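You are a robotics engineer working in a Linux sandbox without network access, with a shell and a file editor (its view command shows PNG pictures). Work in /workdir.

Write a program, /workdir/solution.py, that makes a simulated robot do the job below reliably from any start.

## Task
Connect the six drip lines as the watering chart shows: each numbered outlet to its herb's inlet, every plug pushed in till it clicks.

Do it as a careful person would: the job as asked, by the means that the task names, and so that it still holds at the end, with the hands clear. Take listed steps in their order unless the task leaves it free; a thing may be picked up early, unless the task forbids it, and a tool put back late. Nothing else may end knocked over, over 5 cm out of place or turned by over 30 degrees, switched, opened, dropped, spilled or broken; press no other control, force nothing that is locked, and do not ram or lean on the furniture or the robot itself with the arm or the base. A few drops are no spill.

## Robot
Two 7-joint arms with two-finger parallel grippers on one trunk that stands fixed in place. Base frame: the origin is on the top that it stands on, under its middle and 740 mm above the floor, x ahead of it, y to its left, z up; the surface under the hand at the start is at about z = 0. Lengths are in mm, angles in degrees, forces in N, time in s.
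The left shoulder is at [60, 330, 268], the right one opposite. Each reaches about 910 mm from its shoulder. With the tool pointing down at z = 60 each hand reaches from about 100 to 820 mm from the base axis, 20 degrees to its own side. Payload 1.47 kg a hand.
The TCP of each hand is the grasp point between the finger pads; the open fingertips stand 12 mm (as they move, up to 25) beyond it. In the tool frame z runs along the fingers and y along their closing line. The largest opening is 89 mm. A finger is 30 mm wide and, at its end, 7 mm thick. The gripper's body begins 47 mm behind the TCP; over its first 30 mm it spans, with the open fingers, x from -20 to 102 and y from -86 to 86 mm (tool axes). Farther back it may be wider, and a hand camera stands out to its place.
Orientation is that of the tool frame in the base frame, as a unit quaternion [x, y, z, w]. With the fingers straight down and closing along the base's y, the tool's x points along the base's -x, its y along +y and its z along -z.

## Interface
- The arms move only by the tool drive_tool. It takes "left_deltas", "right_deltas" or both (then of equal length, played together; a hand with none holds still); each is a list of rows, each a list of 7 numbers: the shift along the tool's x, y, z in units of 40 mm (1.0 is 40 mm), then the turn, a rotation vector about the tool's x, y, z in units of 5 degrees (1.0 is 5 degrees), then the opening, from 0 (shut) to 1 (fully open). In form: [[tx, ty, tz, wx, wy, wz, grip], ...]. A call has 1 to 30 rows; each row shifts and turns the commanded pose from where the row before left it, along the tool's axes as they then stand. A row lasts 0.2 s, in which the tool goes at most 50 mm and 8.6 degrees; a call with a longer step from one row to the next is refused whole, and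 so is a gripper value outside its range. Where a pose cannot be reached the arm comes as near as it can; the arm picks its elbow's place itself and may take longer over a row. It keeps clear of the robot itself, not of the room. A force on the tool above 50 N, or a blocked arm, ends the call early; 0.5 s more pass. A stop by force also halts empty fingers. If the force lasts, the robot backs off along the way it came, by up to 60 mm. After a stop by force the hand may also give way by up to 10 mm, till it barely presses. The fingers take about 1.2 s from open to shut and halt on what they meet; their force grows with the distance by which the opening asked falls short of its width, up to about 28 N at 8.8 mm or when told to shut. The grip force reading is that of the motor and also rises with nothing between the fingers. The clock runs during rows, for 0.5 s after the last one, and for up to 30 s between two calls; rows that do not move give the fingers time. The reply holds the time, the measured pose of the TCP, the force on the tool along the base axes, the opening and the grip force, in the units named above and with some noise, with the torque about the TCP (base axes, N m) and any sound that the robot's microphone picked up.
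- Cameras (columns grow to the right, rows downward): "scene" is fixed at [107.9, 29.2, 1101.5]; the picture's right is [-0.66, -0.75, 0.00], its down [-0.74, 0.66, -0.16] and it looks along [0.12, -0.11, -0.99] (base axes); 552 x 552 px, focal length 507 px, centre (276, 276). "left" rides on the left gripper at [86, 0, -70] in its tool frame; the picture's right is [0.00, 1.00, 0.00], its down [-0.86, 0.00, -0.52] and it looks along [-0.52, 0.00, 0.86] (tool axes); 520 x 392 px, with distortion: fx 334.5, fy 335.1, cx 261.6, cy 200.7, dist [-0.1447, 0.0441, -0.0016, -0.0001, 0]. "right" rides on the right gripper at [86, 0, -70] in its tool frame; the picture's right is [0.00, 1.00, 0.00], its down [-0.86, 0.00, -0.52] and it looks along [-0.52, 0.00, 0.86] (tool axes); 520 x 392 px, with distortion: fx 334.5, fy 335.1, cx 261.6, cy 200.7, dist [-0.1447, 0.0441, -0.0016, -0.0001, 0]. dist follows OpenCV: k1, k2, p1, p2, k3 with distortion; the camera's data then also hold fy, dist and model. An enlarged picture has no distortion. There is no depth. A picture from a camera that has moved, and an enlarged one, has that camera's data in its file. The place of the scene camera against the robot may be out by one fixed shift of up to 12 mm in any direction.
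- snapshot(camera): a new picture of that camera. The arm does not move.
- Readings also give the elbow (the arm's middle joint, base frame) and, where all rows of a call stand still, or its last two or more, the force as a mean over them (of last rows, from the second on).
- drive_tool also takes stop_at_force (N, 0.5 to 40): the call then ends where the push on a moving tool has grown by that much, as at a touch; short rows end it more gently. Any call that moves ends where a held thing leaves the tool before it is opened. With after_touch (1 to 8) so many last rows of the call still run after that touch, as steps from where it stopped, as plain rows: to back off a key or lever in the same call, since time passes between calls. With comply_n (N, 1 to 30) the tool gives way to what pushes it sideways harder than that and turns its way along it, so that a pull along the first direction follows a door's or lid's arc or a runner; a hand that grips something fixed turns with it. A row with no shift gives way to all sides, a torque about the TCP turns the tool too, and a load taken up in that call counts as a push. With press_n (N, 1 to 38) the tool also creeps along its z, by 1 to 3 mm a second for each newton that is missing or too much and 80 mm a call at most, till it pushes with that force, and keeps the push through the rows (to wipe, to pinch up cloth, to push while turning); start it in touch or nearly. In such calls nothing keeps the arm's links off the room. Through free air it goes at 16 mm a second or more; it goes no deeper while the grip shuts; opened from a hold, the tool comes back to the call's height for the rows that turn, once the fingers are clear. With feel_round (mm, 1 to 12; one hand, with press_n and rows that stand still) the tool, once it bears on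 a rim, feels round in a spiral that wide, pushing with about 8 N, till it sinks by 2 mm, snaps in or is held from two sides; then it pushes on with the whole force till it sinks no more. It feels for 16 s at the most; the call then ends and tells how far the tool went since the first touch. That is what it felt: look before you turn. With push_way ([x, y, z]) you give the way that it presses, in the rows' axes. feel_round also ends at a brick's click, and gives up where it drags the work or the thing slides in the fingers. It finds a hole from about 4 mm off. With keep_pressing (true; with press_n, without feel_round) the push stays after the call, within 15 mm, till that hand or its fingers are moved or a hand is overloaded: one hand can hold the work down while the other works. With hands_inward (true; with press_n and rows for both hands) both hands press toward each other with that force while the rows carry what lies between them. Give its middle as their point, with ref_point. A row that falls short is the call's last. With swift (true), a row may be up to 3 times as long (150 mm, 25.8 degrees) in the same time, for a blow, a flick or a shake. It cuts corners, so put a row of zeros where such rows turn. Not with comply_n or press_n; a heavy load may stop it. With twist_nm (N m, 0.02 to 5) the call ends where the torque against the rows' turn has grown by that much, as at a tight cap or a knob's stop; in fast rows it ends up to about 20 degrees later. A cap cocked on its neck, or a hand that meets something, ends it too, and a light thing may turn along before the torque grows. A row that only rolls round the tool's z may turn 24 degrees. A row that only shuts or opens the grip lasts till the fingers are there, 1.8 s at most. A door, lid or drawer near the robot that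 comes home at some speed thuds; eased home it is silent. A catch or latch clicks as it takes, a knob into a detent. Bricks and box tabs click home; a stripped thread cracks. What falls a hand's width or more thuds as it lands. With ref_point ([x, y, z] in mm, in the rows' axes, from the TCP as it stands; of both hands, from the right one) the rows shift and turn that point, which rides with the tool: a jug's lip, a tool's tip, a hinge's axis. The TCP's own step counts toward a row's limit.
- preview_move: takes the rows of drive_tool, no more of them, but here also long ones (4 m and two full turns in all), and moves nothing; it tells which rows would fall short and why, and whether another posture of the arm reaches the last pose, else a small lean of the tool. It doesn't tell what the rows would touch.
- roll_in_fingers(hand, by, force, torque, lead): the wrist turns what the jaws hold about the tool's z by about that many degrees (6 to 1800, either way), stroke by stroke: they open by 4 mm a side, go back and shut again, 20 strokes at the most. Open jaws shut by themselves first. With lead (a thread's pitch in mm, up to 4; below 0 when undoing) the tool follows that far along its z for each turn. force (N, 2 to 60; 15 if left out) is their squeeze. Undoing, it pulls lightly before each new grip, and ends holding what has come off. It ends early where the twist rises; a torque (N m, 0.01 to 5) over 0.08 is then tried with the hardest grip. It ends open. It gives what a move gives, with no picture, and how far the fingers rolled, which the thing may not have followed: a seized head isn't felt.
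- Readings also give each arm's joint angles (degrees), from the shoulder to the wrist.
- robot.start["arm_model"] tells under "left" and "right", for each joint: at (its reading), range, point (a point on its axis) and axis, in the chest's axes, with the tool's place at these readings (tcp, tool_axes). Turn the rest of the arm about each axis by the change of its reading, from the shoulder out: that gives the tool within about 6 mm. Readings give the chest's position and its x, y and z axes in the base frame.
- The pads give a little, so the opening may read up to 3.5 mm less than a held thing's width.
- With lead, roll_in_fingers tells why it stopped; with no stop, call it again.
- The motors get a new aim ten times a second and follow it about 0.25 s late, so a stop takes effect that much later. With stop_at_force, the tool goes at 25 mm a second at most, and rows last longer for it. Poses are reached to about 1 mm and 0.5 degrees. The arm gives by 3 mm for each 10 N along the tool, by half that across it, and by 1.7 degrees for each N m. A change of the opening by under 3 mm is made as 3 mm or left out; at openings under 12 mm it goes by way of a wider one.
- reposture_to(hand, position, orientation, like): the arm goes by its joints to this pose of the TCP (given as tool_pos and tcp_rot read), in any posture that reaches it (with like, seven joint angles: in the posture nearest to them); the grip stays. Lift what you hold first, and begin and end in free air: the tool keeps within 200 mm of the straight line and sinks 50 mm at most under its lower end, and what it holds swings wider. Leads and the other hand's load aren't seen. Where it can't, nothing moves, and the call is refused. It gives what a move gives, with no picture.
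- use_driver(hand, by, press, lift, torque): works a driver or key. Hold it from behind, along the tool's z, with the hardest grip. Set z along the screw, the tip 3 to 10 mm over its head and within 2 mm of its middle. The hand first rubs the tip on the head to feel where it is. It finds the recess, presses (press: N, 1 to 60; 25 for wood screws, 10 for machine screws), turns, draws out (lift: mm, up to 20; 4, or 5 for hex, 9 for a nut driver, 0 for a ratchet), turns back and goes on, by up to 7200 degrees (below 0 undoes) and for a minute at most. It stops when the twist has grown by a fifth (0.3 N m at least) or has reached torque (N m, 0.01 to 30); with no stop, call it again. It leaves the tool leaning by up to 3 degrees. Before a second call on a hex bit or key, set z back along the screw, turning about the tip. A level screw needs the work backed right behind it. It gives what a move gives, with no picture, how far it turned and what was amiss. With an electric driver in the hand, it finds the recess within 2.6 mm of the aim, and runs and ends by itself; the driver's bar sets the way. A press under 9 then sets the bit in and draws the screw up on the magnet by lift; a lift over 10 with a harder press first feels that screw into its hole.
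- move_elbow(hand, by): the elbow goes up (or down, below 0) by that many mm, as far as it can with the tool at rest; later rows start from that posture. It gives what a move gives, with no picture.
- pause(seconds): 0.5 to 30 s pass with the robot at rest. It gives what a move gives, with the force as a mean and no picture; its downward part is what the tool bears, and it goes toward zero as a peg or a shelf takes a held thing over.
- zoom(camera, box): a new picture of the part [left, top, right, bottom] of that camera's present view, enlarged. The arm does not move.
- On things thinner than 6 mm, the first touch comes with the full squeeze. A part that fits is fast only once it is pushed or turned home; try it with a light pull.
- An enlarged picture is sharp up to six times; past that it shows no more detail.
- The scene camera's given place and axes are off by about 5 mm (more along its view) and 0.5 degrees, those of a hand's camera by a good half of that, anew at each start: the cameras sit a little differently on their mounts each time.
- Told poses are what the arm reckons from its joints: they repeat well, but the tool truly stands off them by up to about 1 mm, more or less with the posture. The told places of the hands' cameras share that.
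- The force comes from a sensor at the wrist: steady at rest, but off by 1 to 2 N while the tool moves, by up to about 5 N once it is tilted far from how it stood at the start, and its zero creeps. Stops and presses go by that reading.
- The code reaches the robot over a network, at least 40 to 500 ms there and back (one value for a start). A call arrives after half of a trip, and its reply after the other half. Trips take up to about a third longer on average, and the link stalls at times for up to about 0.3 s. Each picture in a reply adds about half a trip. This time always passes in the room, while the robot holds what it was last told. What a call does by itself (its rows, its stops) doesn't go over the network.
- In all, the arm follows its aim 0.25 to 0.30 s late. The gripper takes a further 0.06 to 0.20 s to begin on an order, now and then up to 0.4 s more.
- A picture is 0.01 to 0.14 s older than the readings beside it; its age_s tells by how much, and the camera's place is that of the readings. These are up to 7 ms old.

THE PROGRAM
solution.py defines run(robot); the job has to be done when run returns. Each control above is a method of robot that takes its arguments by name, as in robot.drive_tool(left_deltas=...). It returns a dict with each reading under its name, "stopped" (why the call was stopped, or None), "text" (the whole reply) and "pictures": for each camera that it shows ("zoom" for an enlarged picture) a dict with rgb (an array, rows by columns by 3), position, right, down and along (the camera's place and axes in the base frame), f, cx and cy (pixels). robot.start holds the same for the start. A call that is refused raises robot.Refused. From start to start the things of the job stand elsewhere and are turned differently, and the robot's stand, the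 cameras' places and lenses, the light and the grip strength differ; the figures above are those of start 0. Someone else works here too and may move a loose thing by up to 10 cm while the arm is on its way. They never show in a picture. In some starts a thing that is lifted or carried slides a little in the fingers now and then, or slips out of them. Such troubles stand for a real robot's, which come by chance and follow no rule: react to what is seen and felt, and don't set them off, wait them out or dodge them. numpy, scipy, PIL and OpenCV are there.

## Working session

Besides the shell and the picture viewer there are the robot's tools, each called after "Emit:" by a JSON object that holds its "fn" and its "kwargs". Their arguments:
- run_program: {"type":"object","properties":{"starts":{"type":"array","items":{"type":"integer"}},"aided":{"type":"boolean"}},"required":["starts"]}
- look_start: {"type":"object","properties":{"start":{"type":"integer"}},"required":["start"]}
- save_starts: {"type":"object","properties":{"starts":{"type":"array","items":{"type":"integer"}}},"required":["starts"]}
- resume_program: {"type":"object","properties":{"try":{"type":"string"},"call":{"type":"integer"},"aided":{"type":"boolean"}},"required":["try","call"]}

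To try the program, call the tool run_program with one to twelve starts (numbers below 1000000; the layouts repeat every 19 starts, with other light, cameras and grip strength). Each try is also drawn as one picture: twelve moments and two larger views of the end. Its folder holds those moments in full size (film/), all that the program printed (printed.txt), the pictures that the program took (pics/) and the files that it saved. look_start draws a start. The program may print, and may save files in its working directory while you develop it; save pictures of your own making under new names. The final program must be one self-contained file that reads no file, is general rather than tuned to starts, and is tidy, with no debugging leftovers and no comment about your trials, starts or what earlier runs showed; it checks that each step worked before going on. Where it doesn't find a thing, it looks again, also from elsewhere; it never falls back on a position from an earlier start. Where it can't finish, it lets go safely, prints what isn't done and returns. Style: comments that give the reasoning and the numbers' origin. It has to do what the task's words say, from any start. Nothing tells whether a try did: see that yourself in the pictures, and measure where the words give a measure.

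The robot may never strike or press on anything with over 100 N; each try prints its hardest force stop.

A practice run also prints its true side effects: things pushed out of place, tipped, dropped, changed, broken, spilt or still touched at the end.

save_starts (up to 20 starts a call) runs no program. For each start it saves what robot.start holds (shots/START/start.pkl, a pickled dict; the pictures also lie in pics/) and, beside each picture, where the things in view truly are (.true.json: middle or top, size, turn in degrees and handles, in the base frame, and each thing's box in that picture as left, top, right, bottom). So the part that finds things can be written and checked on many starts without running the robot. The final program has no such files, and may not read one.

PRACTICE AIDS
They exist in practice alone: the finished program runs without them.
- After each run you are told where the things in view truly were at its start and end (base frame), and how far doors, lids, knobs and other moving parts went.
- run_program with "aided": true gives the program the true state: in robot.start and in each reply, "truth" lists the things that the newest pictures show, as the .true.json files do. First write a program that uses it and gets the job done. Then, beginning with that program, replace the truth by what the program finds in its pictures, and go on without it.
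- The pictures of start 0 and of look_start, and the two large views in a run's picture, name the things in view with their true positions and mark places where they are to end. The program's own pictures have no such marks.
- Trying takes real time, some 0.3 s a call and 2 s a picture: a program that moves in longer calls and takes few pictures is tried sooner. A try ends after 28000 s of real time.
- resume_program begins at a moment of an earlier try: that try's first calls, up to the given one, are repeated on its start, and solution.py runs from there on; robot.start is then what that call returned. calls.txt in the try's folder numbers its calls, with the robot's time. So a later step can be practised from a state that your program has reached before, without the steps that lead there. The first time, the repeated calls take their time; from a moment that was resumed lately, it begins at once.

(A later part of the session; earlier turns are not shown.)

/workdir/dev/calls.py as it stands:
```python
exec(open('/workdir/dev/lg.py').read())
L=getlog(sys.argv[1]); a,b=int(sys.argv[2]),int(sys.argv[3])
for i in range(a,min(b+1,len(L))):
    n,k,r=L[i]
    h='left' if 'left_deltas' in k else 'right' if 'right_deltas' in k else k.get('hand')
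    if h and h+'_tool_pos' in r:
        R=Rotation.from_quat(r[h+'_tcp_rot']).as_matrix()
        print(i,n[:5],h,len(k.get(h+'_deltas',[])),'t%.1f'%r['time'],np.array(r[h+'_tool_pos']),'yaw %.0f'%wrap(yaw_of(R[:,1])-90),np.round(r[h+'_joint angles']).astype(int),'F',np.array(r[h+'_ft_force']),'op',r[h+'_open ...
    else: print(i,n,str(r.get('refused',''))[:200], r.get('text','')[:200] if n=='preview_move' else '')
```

View /workdir/pics/a.png

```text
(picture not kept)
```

```bash
cd /workdir; cat dev/slips.py; for r in $(ls -d runs/044_* runs/049_* runs/039_* | xargs -n1 basename); do [ -f runs/$r/log.pkl ] && python3 dev/calls.py $r 0 3000 | grep -B2 -A1 "its limit" | cut -c1-190 | sed "s/^/$r /"; done; for f in runs/054_start*/printed.txt; do grep -B5 "slipped" $f | cut -c1-130 | sed "s/^/${f:14:3} /"; done; grep -h lodged runs/054_start*/printed.txt | tr '\n' ' '
```

```text
exec(open('/workdir/dev/lg.py').read())
import re
for d in sorted(glob.glob('/workdir/runs/0[2-9]*_start*')):
    t=open(d+'/printed.txt').read()
    if 'slipped' not in t or not os.path.exists(d+'/log.pkl'): continue
    L=pickle.load(open(d+'/log.pkl','rb'))
    for m in re.finditer(r'\[(\d+)\] Trying again: the (\w+) plug has slipped',t):
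        i=int(m[1])
        while L[i][0]!='drive_tool': i-=1
        n=[k for k in L[i][1] if 'deltas' in k][0][:-7]
        while state_before(L,i-1)[n+'_opening']<12.4: i-=1
        a,b=state_before(L,i-1),L[i][2]
        print(d[14:],i,m[2],'z %.0f->%.0f'%(a[n+'_tool_pos'][2],b[n+'_tool_pos'][2]),'x %.0f'%b[n+'_tool_pos'][0],'op',a[n+'_opening'],b[n+'_opening'],'grip',a[n+'_grip_force'],'F',a[n+'_ft_force'],len(L[i][1][n+'_deltas']),str(b['stopped'])[11:85])
039_start120 592 drive left 1 t993.4 [242.2 440.9  28.8] yaw 68 [ 65  -3 -81 158 154 -20  77] F [-2.3 -0.7 10.4] op 21.6  
039_start120 593 drive left 1 t994.7 [244.9 441.2  29.1] yaw 68 [ 72  -4 -87 157 152 -20  79] F [-0.2 -3.2 14.7] op 16.0  
039_start120 594 drive left 5 t995.8 [246.3 441.4  29.9] yaw 68 [ 68  -3 -83 157 153 -20  77] F [ 0.  -0.4  0.3] op 14.7  stopped in row 3 (left hand): the force on the tool passed its limit at 50 N (the
039_start120 595 drive left 7 t998.6 [244.8 441.   79.4] yaw 67 [ 42 -19 -52 158 142 -36  89] F [ 0.1 -0.3  0.5] op 14.7  
044_start154 820 drive left 1 t1593.6 [258.2 447.1  28.5] yaw 77 [  92  -10 -105  154  141  -25   99] F [-0.9 -0.6 10.3] op 21.1  
044_start154 821 drive left 1 t1595.3 [259.2 447.1  28.9] yaw 77 [  92  -10 -105  155  142  -25   99] F [ 0.1 -1.4 12.4] op 16.1  
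044_start154 822 drive left 5 t1596.8 [259.8 439.4  37.4] yaw 77 [ 85  -6 -98 154 149 -25  93] F [ 1.1 -1.1  5.1] op 0.0  stopped in row 4 (left hand): the force on the tool passed its limit at 59 N (the
044_start154 823 drive left 1 t1598.7 [259.6 439.8  38.5] yaw 77 [ 85  -7 -98 154 149 -26  93] F [-0.6  0.6  4.8] op 21.1  
049_start160 138 drive left 1 t269.7 [334.8 343.6  28.6] yaw 95 [ 43 -13 -49 166 -37  27 -57] F [-1.5  1.   6.9] op 20.8  
049_start160 139 drive left 1 t271.1 [335.5 343.4  29. ] yaw 95 [ 43 -13 -49 166 -37  27 -57] F [-0.8  1.1  7.5] op 16.1  
049_start160 140 drive left 18 t272.6 [341.1 337.7  38.5] yaw 95 [ 43 -15 -47 165 -36  30 -56] F [1.1 0.7 3. ] op 0.0  stopped in row 4 (left hand): the force on the tool passed its limit at 83 N (the re
049_start160 141 drive left 1 t273.9 [339.8 337.7  37.2] yaw 95 [ 43 -15 -47 165 -37  29 -56] F [-0.2  0.6  0. ] op 20.8  
120 [53]    push 10.3 [-17.7   1.6   2.9] [-0.1  0.2  0.1] [10.3  0.2 -1.1]
120 [54]    push 11.0 [-19.5   1.1   2.7] [-0.2  0.4  0.3] [11.   0.4 -0.9]
120 [55]    push 19.7 [-10.8   0.9   4.6] [ 0.7 -0.6 -0.5] [19.7  0.3  3.6]
120 [56] clicked False True depth 21.3 [21.3  2.   4.4] [-0.3 -1.4  0.3]
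120 [59] lodged? [-1.2 -0.5 -1.5]
120 [61] Trying again: the white plug has slipped out of the fingers.
156 [53]    push 7.9 [-8.4  0.2  1.5] [0.1 0.4 0.1] [7.9 0.9 1.2]
156 [54]    push 8.0 [-11.6   0.4   1.7] [0.1 0.2 0.1] [8.  0.8 1. ]
156 [55]    push 8.8 [-17.1   0.2   2.4] [-0.3  0.2  0.1] [8.8 0.6 0.5]
156 [56] clicked False True depth 21.1 [21.2  1.1  4.3] [ 0.4 -2.5 -0.2]
156 [59] lodged? [-3.8  0.9 -2.9]
156 [61] Trying again: the white plug has slipped out of the fingers.
161 [328] STEP t=596 connect yellow [267. 164.   9.] ('inlet 3 from the left', 'left', False) 0 7.0
161 [330] close [266.8 163.8  10.4] yaw 89.5 pitch 0.9 roll -0.0 clarity 4.00 true [ 0.2  0.2 -1.5] tilt 91
161 [333] pick [266.6 164.1   9.7] yaw 89.5 pitch 0.9 roll -0.0 clarity 3.91 lean 0 [ -7.3 -25.7  58.  162.7  26.6  40.  -65.3] true [
161 [335]    down [-0.2 -0.5  2.4] [-0.4  0.4  0.4] True
161 [337] shut 15.8 [-0.9  1.   4. ] 31.5 None
161 [338] Trying again: the yellow plug has slipped out of the fingers.
[59] lodged? [-1.2 -0.5 -1.5] [380] lodged? [-2.2  5.6  2.4] [678] lodged? [-4.3  5.2  0.2] [537] lodged? [-5.3  4.2  1. ] [59] lodged? [-3.8  0.9 -2.9] [336] lodged? [-0.7  7.   3.8] [517] lodged? [-4.4  3.4 -0.1] [624] lodged? [-3.2  5.1 -0.1] [254] lodged? [-5.7  3.9 -0.4] [497] lodged? [-3.1  5.9  1.5] [445] lodged? [-3.5  5.   2. ] [444] lodged? [-3.   5.6  1.2] [549] lodged? [-4.9  3.5 -1. ] [101] lodged? [-2.5  5.5  1.1] [406] lodged? [-4.4  4.  -0.4] [179] lodged? [-1.4  6.2  2.8] [420] lodged? [-4.   7.   0.5] [484] lodged? [-3.8  5.8 -0.6] [136] lodged? [-4.7  2.6 -0.4] [388] lodged? [-5.2  5.3  0.3] [493] lodged? [-2.3  5.1  1.2] [562] lodged? [-5.   3.8 -0.5] 
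```

```bash
cd /workdir && ls && cat src/g_work.py
```

```text
chartdata.pkl
dev
pics
runs
shots
solution.py
solution_027.py
solution_040.py
solution_052.py
src
src_016
src_017
src_019
src_021
src_026
src_027
src_030
src_039
src_043
src_048
src_050
src_052
src_054
start0
# ----------------------------------------------------------- handling one plug

@dataclass(frozen=True)
class Grip:
    """A way to take a plug: how far the hand is turned against it, and how far it leans back.

    Only the plain one serves to plug in. The others get a plug away from a box, an arm's foot
    or a neighbour. Turned by a quarter, the fingers stand on the boot and the nose and take
    the body by its ends, so that they need no free ground at all.
    """
    turn: int = 0
    tilt: float = TILT

    @property
    def by_ends(self):
        return self.turn % 180 != 0

    @property
    def widths(self):
        """The least and the most that the body measures between the fingers."""
        return (2 * BODY_HALF, 2 * BODY_HALF) if self.by_ends else (14.0, 2 * BODY_RADIUS)

    def holds(self, hand):
        return self.widths[0] - 1.5 < hand.opening < self.widths[1] + 1.5

    def pose(self, centre, yaw, pitch=0.0, lean=0.0):
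        """The tool pose with the body's middle there."""
        # From the heels to that middle the tips rise by 3 mm from the mat, or by 5 mm to the top of the boot.
        rise, below = (5, 5 - BOOT_RADIUS) if self.by_ends else (3, 6.7)
        heel = np.array([-rise / np.tan(np.radians(self.tilt)), 0, -below])
        axes = Rotation.from_euler("ZY", [yaw, -pitch], True).as_matrix() @ attitude(self.turn, self.tilt, lean)
        return centre - axes @ (HEEL - heel @ attitude(0, self.tilt)), axes

    def pinches(self, plug, other):
        """Whether the nose of another plug would get between the fingers too."""
        position, axes = self.pose(plug.centre, plug.yaw)
        along, aside, _ = np.abs((other.tip - position) @ axes)
        return not other.is_near(plug, 15) and along < 17 and aside < (self.widths[1] + PLAY) / 2 + 3

    def meets(self, plug, socket):
        """Whether the open fingers would come down on a plug in that socket. Up there they are 14 mm thick."""
        position, axes = self.pose(plug.centre, plug.yaw)
        along, aside, _ = np.abs((socket.seat - np.outer([-8, 8, 20], socket.axis) - position) @ axes).T - BODY_RADIUS
        return bool(((along < 15) & (aside < (self.widths[1] + PLAY) / 2 + 14)).any())

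    def soles(self, plug):
        """Points all over the ends of the open fingers as they stand at a plug."""
        position, axes = self.pose(plug.centre, plug.yaw)
        aside = np.outer([1, -1], (self.widths[1] + PLAY) / 2 + np.arange(1, 7)).ravel()
        return position + np.array(list(itertools.product(range(-14, 15, 2), aside, [FINGER_REACH]))) @ axes.T


PLAIN = Grip()
WIPING = Grip(0, 2 * TILT)         # leaning back so far, the hand has room to touch the face with its fingertips
GRIPS = [*(Grip(turn, tilt) for turn in (0, 180) for tilt in (TILT, 16, 25)),
         *(Grip(turn, tilt) for turn in (90, -90) for tilt in (12, 25)),
         # A little askew, the hand can stand square to a box; the closing fingers turn the plug.
         *(Grip(turn, 12) for turn in (80, 100, -80, -100))]


def is_clear(pose, face, plants=23):
    """Whether the hand keeps off the sockets' face, the plugs in it, and the plants so much farther back."""
    x, _, z = (pose[0] + HAND_CORNERS @ pose[1].T - face).T
    # The boxes end 70 mm above the sockets. Only the fingertips fit between seated plugs.
    return bool((x < np.select([z > 70, (z < 20) & (HAND_CORNERS[:, 2] < 0)], [plants, -45], -1)).all())


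def has_room(pose, socket):
    """Whether the hand is clear before that socket. No plants grow on the outlets' box."""
    return is_clear(pose, socket.centre, 50) if socket.is_outlet else is_clear(pose, socket.centre)


def raised(pose, by):
    return pose[0] + by * UP, pose[1]


def look_pose(hand, point, yaw):
    """The camera nearly above a point and clear of the fingers, so that the ground on both sides shows."""
    return hand.pose_for_eye(point - 60 * heading(yaw) + 170 * UP, attitude(yaw, 3))


def examine(hand, plug, overview, front):
    """Find a plug again from close by, as it may lie up on other lines or have been moved: (plug, view)."""
    view = hand.zoom(plug.centre, 60)
    found = []
    for z in LYING + np.arange(0, 50, 10):
        expected = overview.onto(plug.centre, z)
        for seen in Plan([view], expected - 70, expected + 70, z, front).plugs(plug.colour):
            off = np.linalg.norm(seen.centre - expected)
            if off < 30:
                found.append((seen.clarity - off / 200 - z / 400, seen))
    if not found:
        raise Setback(f"the {plug.colour} plug is not where it was seen")
    return fit_plug([view], max(found, key=lambda entry: entry[0])[1], [2, 2, 3, 5, 6, 12]), view


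def reach_down(hand, pose, leeway=2.5):
    """Set the open fingers firmly down at a pose. False if they first had to roll a line out of their way."""
    hand.move(raised(pose, 18), step=10, stop_at_force=8)
    # The moving arm's own sway can pass for a touch, so an early stop gets a second go.
    for _ in range(2):
        hand.drive(raised(pose, -3), step=2.5, stop_at_force=4)
        print('   down', hand.position - pose[0], hand.force, bool(hand.link.state['stopped']))  #DBG
        early = hand.position[2] - pose[0][2]
        if early < leeway:
            break
    if early > max(leeway, 12):
        raise Setback("the fingers came down on a plug")
    # About 6 N, or a plug that rolls as it is squeezed would lift the hand off itself.
    hand.shift(-2 * UP)
    if early >= leeway:
        opening = hand.asked
        hand.set_opening(opening + 28)
        hand.shift(20 * UP)
        hand.asked = opening
    return early < leeway


def pick(hand, grip, plug, views, onward):
    """Take a plug by its body, to go on through those poses. Gives the plug as it was last seen."""
    # Close to an arm's foot the hand has to lean away from it.
    for lean in np.sign(heading(plug.yaw + grip.turn)[1]) * np.array([0, 3, 6]):
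        pose = grip.pose(plug.centre, plug.yaw, 0, lean)
        if hand.reaches(pose, raised(pose, CARRY), *onward):
            break
    else:
        raise Setback(f"the {hand.name} arm cannot take the {plug.colour} plug where it has to go")
    for _ in range(1 if grip.by_ends else 3):
        # A second, lower view gives the height: the plug may be lying on another line.
        hand.move(raised(pose, 32), stop_at_force=8)
        plug = fit_plug([*views, hand.zoom(plug.centre, 28)], plug, [2, 2, 3 if views else 0.7, 3, 5, 12])
        print('pick', plug.centre, 'yaw %.1f pitch %.1f roll %.1f clarity %.2f lean %d' % (plug.yaw, plug.pitch, plug.roll, plug.clarity, lean), hand.joints, TRUE(hand, plug))  #DBG
        if plug.clarity < 1.95:
            raise Setback(f"the {plug.colour} plug does not show clearly")
        pose = grip.pose(plug.centre, plug.yaw, np.clip(plug.pitch, -20 if grip == PLAIN else -8, 8), lean)
        if reach_down(hand, pose):
            break
        views = []                 # the plug may have been stirred since
    else:
        raise Setback(f"the fingers find no room at the {plug.colour} plug")
    # Only a little under its width: fingers that shut on top of a plug that slips out would strike it hard.
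    hand.set_opening(grip.widths[0] - 2.5)
    print('shut', hand.opening, hand.force, hand.position[2], hand.link.state['stopped'])  #DBG
    if not grip.holds(hand):
        raise Setback(f"the fingers missed the {plug.colour} plug")
    return plug


def lay_down(hand, pose, height):
    """Put a plug down with the tool at that pose, or on the way there if its line holds it back."""
    here, axes = hand.pose
    # The hand rises at a slant, to get out from under what may hang above the plug.
    aloft = at_height(here + 0.3 * (pose[0] - here), max(here[2], pose[0][2] + height)), axes
    hand.drive(raised(hand.pose, 5), aloft, *hand.sweep(aloft, raised(pose, height)), step=10, stop_at_force=5)
    hand.drive((at_height(hand.position, pose[0][2]), hand.axes), step=4, stop_at_force=4)
    print('laid', hand.position - pose[0], hand.opening)  #DBG
    let_go(hand)


def let_go(hand):
    """Open just enough to pass the neighbours, and rise clear."""
    hand.set_opening(max(hand.opening, 2 * BODY_RADIUS) + PLAY if hand.is_closed else hand.asked)
    hand.shift(-50 * hand.axes[:, 2], step=15)


class Hold:
    """A plug in the plain grip."""

    def __init__(self, hand, plug):
        self.hand, self.pose, self.width = hand, hand.pose, hand.opening
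        position, axes = self.pose
        # Closing, the pads centre the plug and turn it along themselves.
        flatten = np.eye(3) - np.outer(axes[:, 1], axes[:, 1])
        self.seen = replace(plug, centre=position + flatten @ (plug.centre - position),
                            axis=unit(flatten @ plug.axis))

    @property
    def plug(self):
        return self.seen.carried(self.pose, self.hand.pose)

    def check(self):
        if not PLAIN.holds(self.hand):
            raise Setback(f"the {self.seen.colour} plug has slipped out of the fingers")

    def facing(self, socket, depth):
        """The tool pose with the plug level and its nose so deep in a socket (below 0: before it)."""
        position, axes = self.pose
        along, tip = self.seen.axis @ axes, (self.seen.tip - position) @ axes
        yaw, tilt = socket.yaw - np.degrees(np.arcsin(along[1])), np.degrees(np.arctan2(along[2], -along[0]))
        # If need be, the hand leans back a little more; the plug then swivels in the pads as it goes in.
        for extra in range(0, 11, 2):
            wanted = attitude(yaw, tilt + extra)
            if has_room((socket.centre + NOSE * socket.axis - wanted @ tip, wanted), socket):
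                break
        return socket.centre + depth * socket.axis - wanted @ tip, wanted

    def before(self, socket):
        """The pose at carrying height from which a socket is approached."""
        return raised(self.facing(socket, NOSE - STAGING), CARRY - socket.centre[2])

    def carry(self, *poses, **options):
        self.hand.move(*poses, step=20, turn=6, **options)
        self.check()

    def measure(self, view):
        """See how the plug lies in the fingers by now. Gives how far its tip is from where it was thought."""
        before = self.plug
        # The opening tells the roll but for its sign; the pads give by 0.25 mm.
        roll = np.degrees(np.arccos(np.clip((self.hand.opening + 0.25) / (2 * BODY_RADIUS), 0.866, 1)))
        guess = replace(before, roll=30.0 if roll > 20 else 0.0)
        # One picture leaves the distance open. So the height is taken to be what it was,
        # unless the plug has rolled on a pad, which changes the opening.
        ahead, up = (1, 2) if abs(self.hand.opening - self.width) > 1 else (3, 0.35)
        self.seen = fit_plug([view], guess, [ahead, 0.4, up, 1, 5, 5])
        self.pose, self.width = self.hand.pose, self.hand.opening
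        p = self.seen; print('in hand', p.centre - before.centre, 'tip', p.tip - before.tip, 'yaw %.1f pitch %.1f roll %.1f clarity %.2f opening %.1f' % (p.yaw - before.yaw, p.pitch - before.pitch, p.roll, p.clarity, self.hand.opening), TRUE(self.hand, p))  #DBG
        return np.linalg.norm(self.seen.tip - before.tip)

    def depth(self, socket):
        return float((self.plug.tip - socket.centre) @ socket.axis)

    def correct(self, socket):
        """Take the nose to be touching the rim. That fixes its place on the camera's line of sight."""
        farther = MOUTH - self.depth(socket)
        sight = self.seen.tip - self.pose[0] - self.pose[1] @ self.hand.camera.eye
        self.seen = replace(self.seen, centre=self.seen.centre + sight * farther / (sight @ self.seen.axis))
        print('corrected %.1f' % farther)  #DBG

    @property
    def clicked(self):
        return "snap" in self.hand.link.sounds

    def has_entered(self, socket):
        return self.clicked or self.depth(socket) > (MOUTH + CATCH) / 2

    def is_lodged(self, socket):
        """Whether the nose is in the hole, and so cannot be moved to either side."""
        aside, forces = np.cross(UP, socket.axis), []
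        for by in (2.5, -5, 2.5):
            self.hand.shift(by * aside)
            forces.append(self.hand.force @ aside)
        print('lodged?', np.array(forces))  #DBG
        return forces[1] - forces[0] > 5

    def push_home(self, socket, rest, in_hole=False):
        """Push harder step by step till the plug is home. False if it bore on the rim, and so got no full push."""
        hand, axis = self.hand, socket.axis
        axes, firm_steps = self.facing(socket, 0)[1], 0
        for _ in range(22):
            push, depth = (rest - hand.force) @ axis, self.depth(socket)
            print('   push %.1f' % self.depth(socket), hand.force - rest, turn_between(axes, hand.axes), self.plug.tip - socket.centre)  #DBG
            # The click comes some 3 mm before the end of the way, hence two firm steps from there on.
            firm_steps += self.clicked and push > FIRM_PUSH
            if firm_steps == 2 or push > (GRIPPED_PUSH if in_hole or self.has_entered(socket) else 9):
                break
            # The plug may roll out of the fingers, or slide back through them till the hand nears the boxes.
            if not (PLAIN.holds(hand) and depth < NOSE + PROUD - 1 and has_room((hand.position - axis, axes), socket)):
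                break
            if not hand.push_on(axis, axes, rest):
                break
        entered = self.has_entered(socket)
        # A light push is left, since a pull of 5 N may undo the plug.
        hand.ease(rest - 3 * axis)
        return entered

    def aim(self, socket):
        """Hold the plug just before the socket, and find both in one picture: the camera's errors then cancel."""
        hand = self.hand
        for _ in range(3):
            # From above, so that a line before the socket is laid down and not pushed into it.
            position, axes = self.facing(socket, -STAND_OFF)
            self.carry((at_height(position, hand.position[2]), axes), (position, axes))
            view = hand.zoom([self.plug.centre - BODY_HALF * socket.axis, socket.centre], 13)
            hole, clarity = fit_ring([view], socket.centre, socket.axis, 0.8)
            print('ring', hole - socket.centre, 'clarity %.2f' % clarity, hand.joints)  #DBG
            if clarity > 1.4 and np.linalg.norm(hole - socket.centre) < 12:
                socket.centre = hole
            if self.measure(view) < 2.5:
                break
        if self.seen.clarity < 1.2 or not has_room(self.facing(socket, NOSE), socket):
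            raise Setback(f"the {self.seen.colour} plug sits badly in the fingers")

    def insert(self, socket):
        """Push the plug in. If it may be let go there, True; if not, it is drawn back."""
        hand, axis = self.hand, socket.axis
        self.aim(socket)
        rest = hand.force
        hand.link.sounds = hand.link.sounds.replace("snap", "")
        self.carry(self.facing(socket, -6))
        hand.drive(self.facing(socket, 5), step=2, stop_at_force=10)
        print('entered %.1f' % self.depth(socket), self.plug.tip - socket.centre, hand.force, bool(hand.link.state['stopped']))  #DBG
        pushed = self.push_home(socket, rest)
        # The nose may slip off the rim into the hole as the hand gives way. If not, it feels for it.
        if not (pushed or self.has_entered(socket)):
            self.correct(socket)
            hand.drive(rest=2, press_n=10, feel_round=4, push_way=(axis @ hand.axes).tolist())
            print('felt %.1f' % self.depth(socket), self.plug.tip - socket.centre, hand.force, hand.link.state['stopped'])  #DBG
        pushed = pushed or self.push_home(socket, rest, in_hole="sank" in str(hand.link.state["stopped"]))
        print('clicked', self.clicked, pushed, 'depth %.1f' % self.depth(socket), self.plug.tip - socket.centre, hand.force - rest)  #DBG
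        # A plug that sticks before the catch, or has left the fingers there, can be pressed home from behind.
        if self.clicked or not PLAIN.holds(hand) or pushed and self.is_lodged(socket):
            return True
        hand.shift(-(STAND_OFF + self.depth(socket)) * axis, step=4)
        return False


def gap_at(socket, view):
    """How far the body of the socket's plug stands off the face in a picture; infinite if it shows no plug there."""
    # It is either home, or hangs loosely before the catch.
    plug = max((fit_plug([view], Plug(socket.colour, socket.seat - gap * socket.axis, socket.axis), spread)
                for gap, spread in ((0, [2.5, 1.2, 1.2, 1, 1, 12]), (7, [2.5, 1.5, 1.5, 3, 3, 12]))),
               key=lambda fit: fit.clarity)
    if plug.clarity < 1.5:
        return np.inf
    # One picture leaves the distance open, but the nose is at the hole's height.
    front = view.onto(plug.centre + BODY_HALF * plug.axis, socket.centre[2])
    # The ring's upper edge tells best where the face is, if it shows above the body.
    gaps = np.arange(0, NOSE - 2, 0.1)
    centres, arc = front + gaps[:, None, None] * socket.axis, spokes(socket.axis, np.arange(40, 141, 5))
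    brass = blur(view.rgb[..., 1] - view.rgb[..., 2], 0.8)
    inner, outer = (sample(brass, view.project(centres + (RING_OUTER + d) * arc)) for d in (-0.5, 0.5))
    edge = np.arcsinh((inner - outer) / 10).mean(1)
    print('seated?', socket.name, socket.colour, plug.centre - socket.seat, 'clarity %.2f' % plug.clarity, 'gap %.1f %.1f edge %.1f' % ((socket.centre - front) @ socket.axis, gaps[edge.argmax()], edge.max()))  #DBG
    return gaps[edge.argmax()] if edge.max() > 1.5 else (socket.centre - front) @ socket.axis


def press(hand, socket):
    """Push a plug home that stands off the face, after freeing a line that may be caught in the gap."""
    # The fingertips find the face, and wipe down it on both sides of the plug, to 5 mm below its body.
    position, axes = raised(WIPING.pose(socket.seat - 6 * socket.axis, socket.yaw), 30)
    hand.move((position, axes), step=10, stop_at_force=8)
    hand.drive((position + 10 * socket.axis, axes), step=1, stop_at_force=3)
    print('touched', hand.position - position, hand.force, bool(hand.link.state['stopped']))  #DBG
    top = hand.position - socket.axis, axes
    hand.drive(top, raised(top, -42), step=5, stop_at_force=12)
    print('wiped', hand.position - position, hand.force, bool(hand.link.state['stopped']))  #DBG
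    # Upright and loosely round the boot, the fingers' edges bear on the body's back and cannot slip.
    # They are 30 mm wide, and set out from 3 mm behind it.
    behind = (socket.centre - (socket.gap + 2 * BODY_HALF + 18) * socket.axis + (FINGER_REACH - 10) * UP,
              attitude(socket.yaw))
    hand.move((position, axes), raised(behind, 30), behind, step=5, stop_at_force=8)
    hand.set_opening(2 * BOOT_RADIUS + 0.5)
    print('behind', hand.position - socket.centre, hand.opening, hand.force)  #DBG
    rest = hand.force
    for _ in range(22):
        print('   press', hand.position - socket.centre, hand.opening, hand.force - rest)  #DBG
        if not ((rest - hand.force) @ socket.axis < HARDEST_PUSH and has_room(hand.pose, socket)
                and hand.push_on(socket.axis, behind[1], rest)):
            break
    hand.ease(rest)
    print('back', hand.position - socket.centre, hand.opening, hand.force)  #DBG
    let_go(hand)


def secure(hand, socket):
    """See from close above that the socket's plug sits flush, or make it so. If it is gone, it is struck off."""
    socket.gap = gap_at(socket, hand.zoom(socket.seat, 30))
    while FLUSH < socket.gap < np.inf and socket.pressed < 4:
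        socket.pressed += 1
        press(hand, socket)
        socket.gap = gap_at(socket, hand.zoom(socket.seat, 30))
    if socket.gap == np.inf:
        socket.colour = None
```

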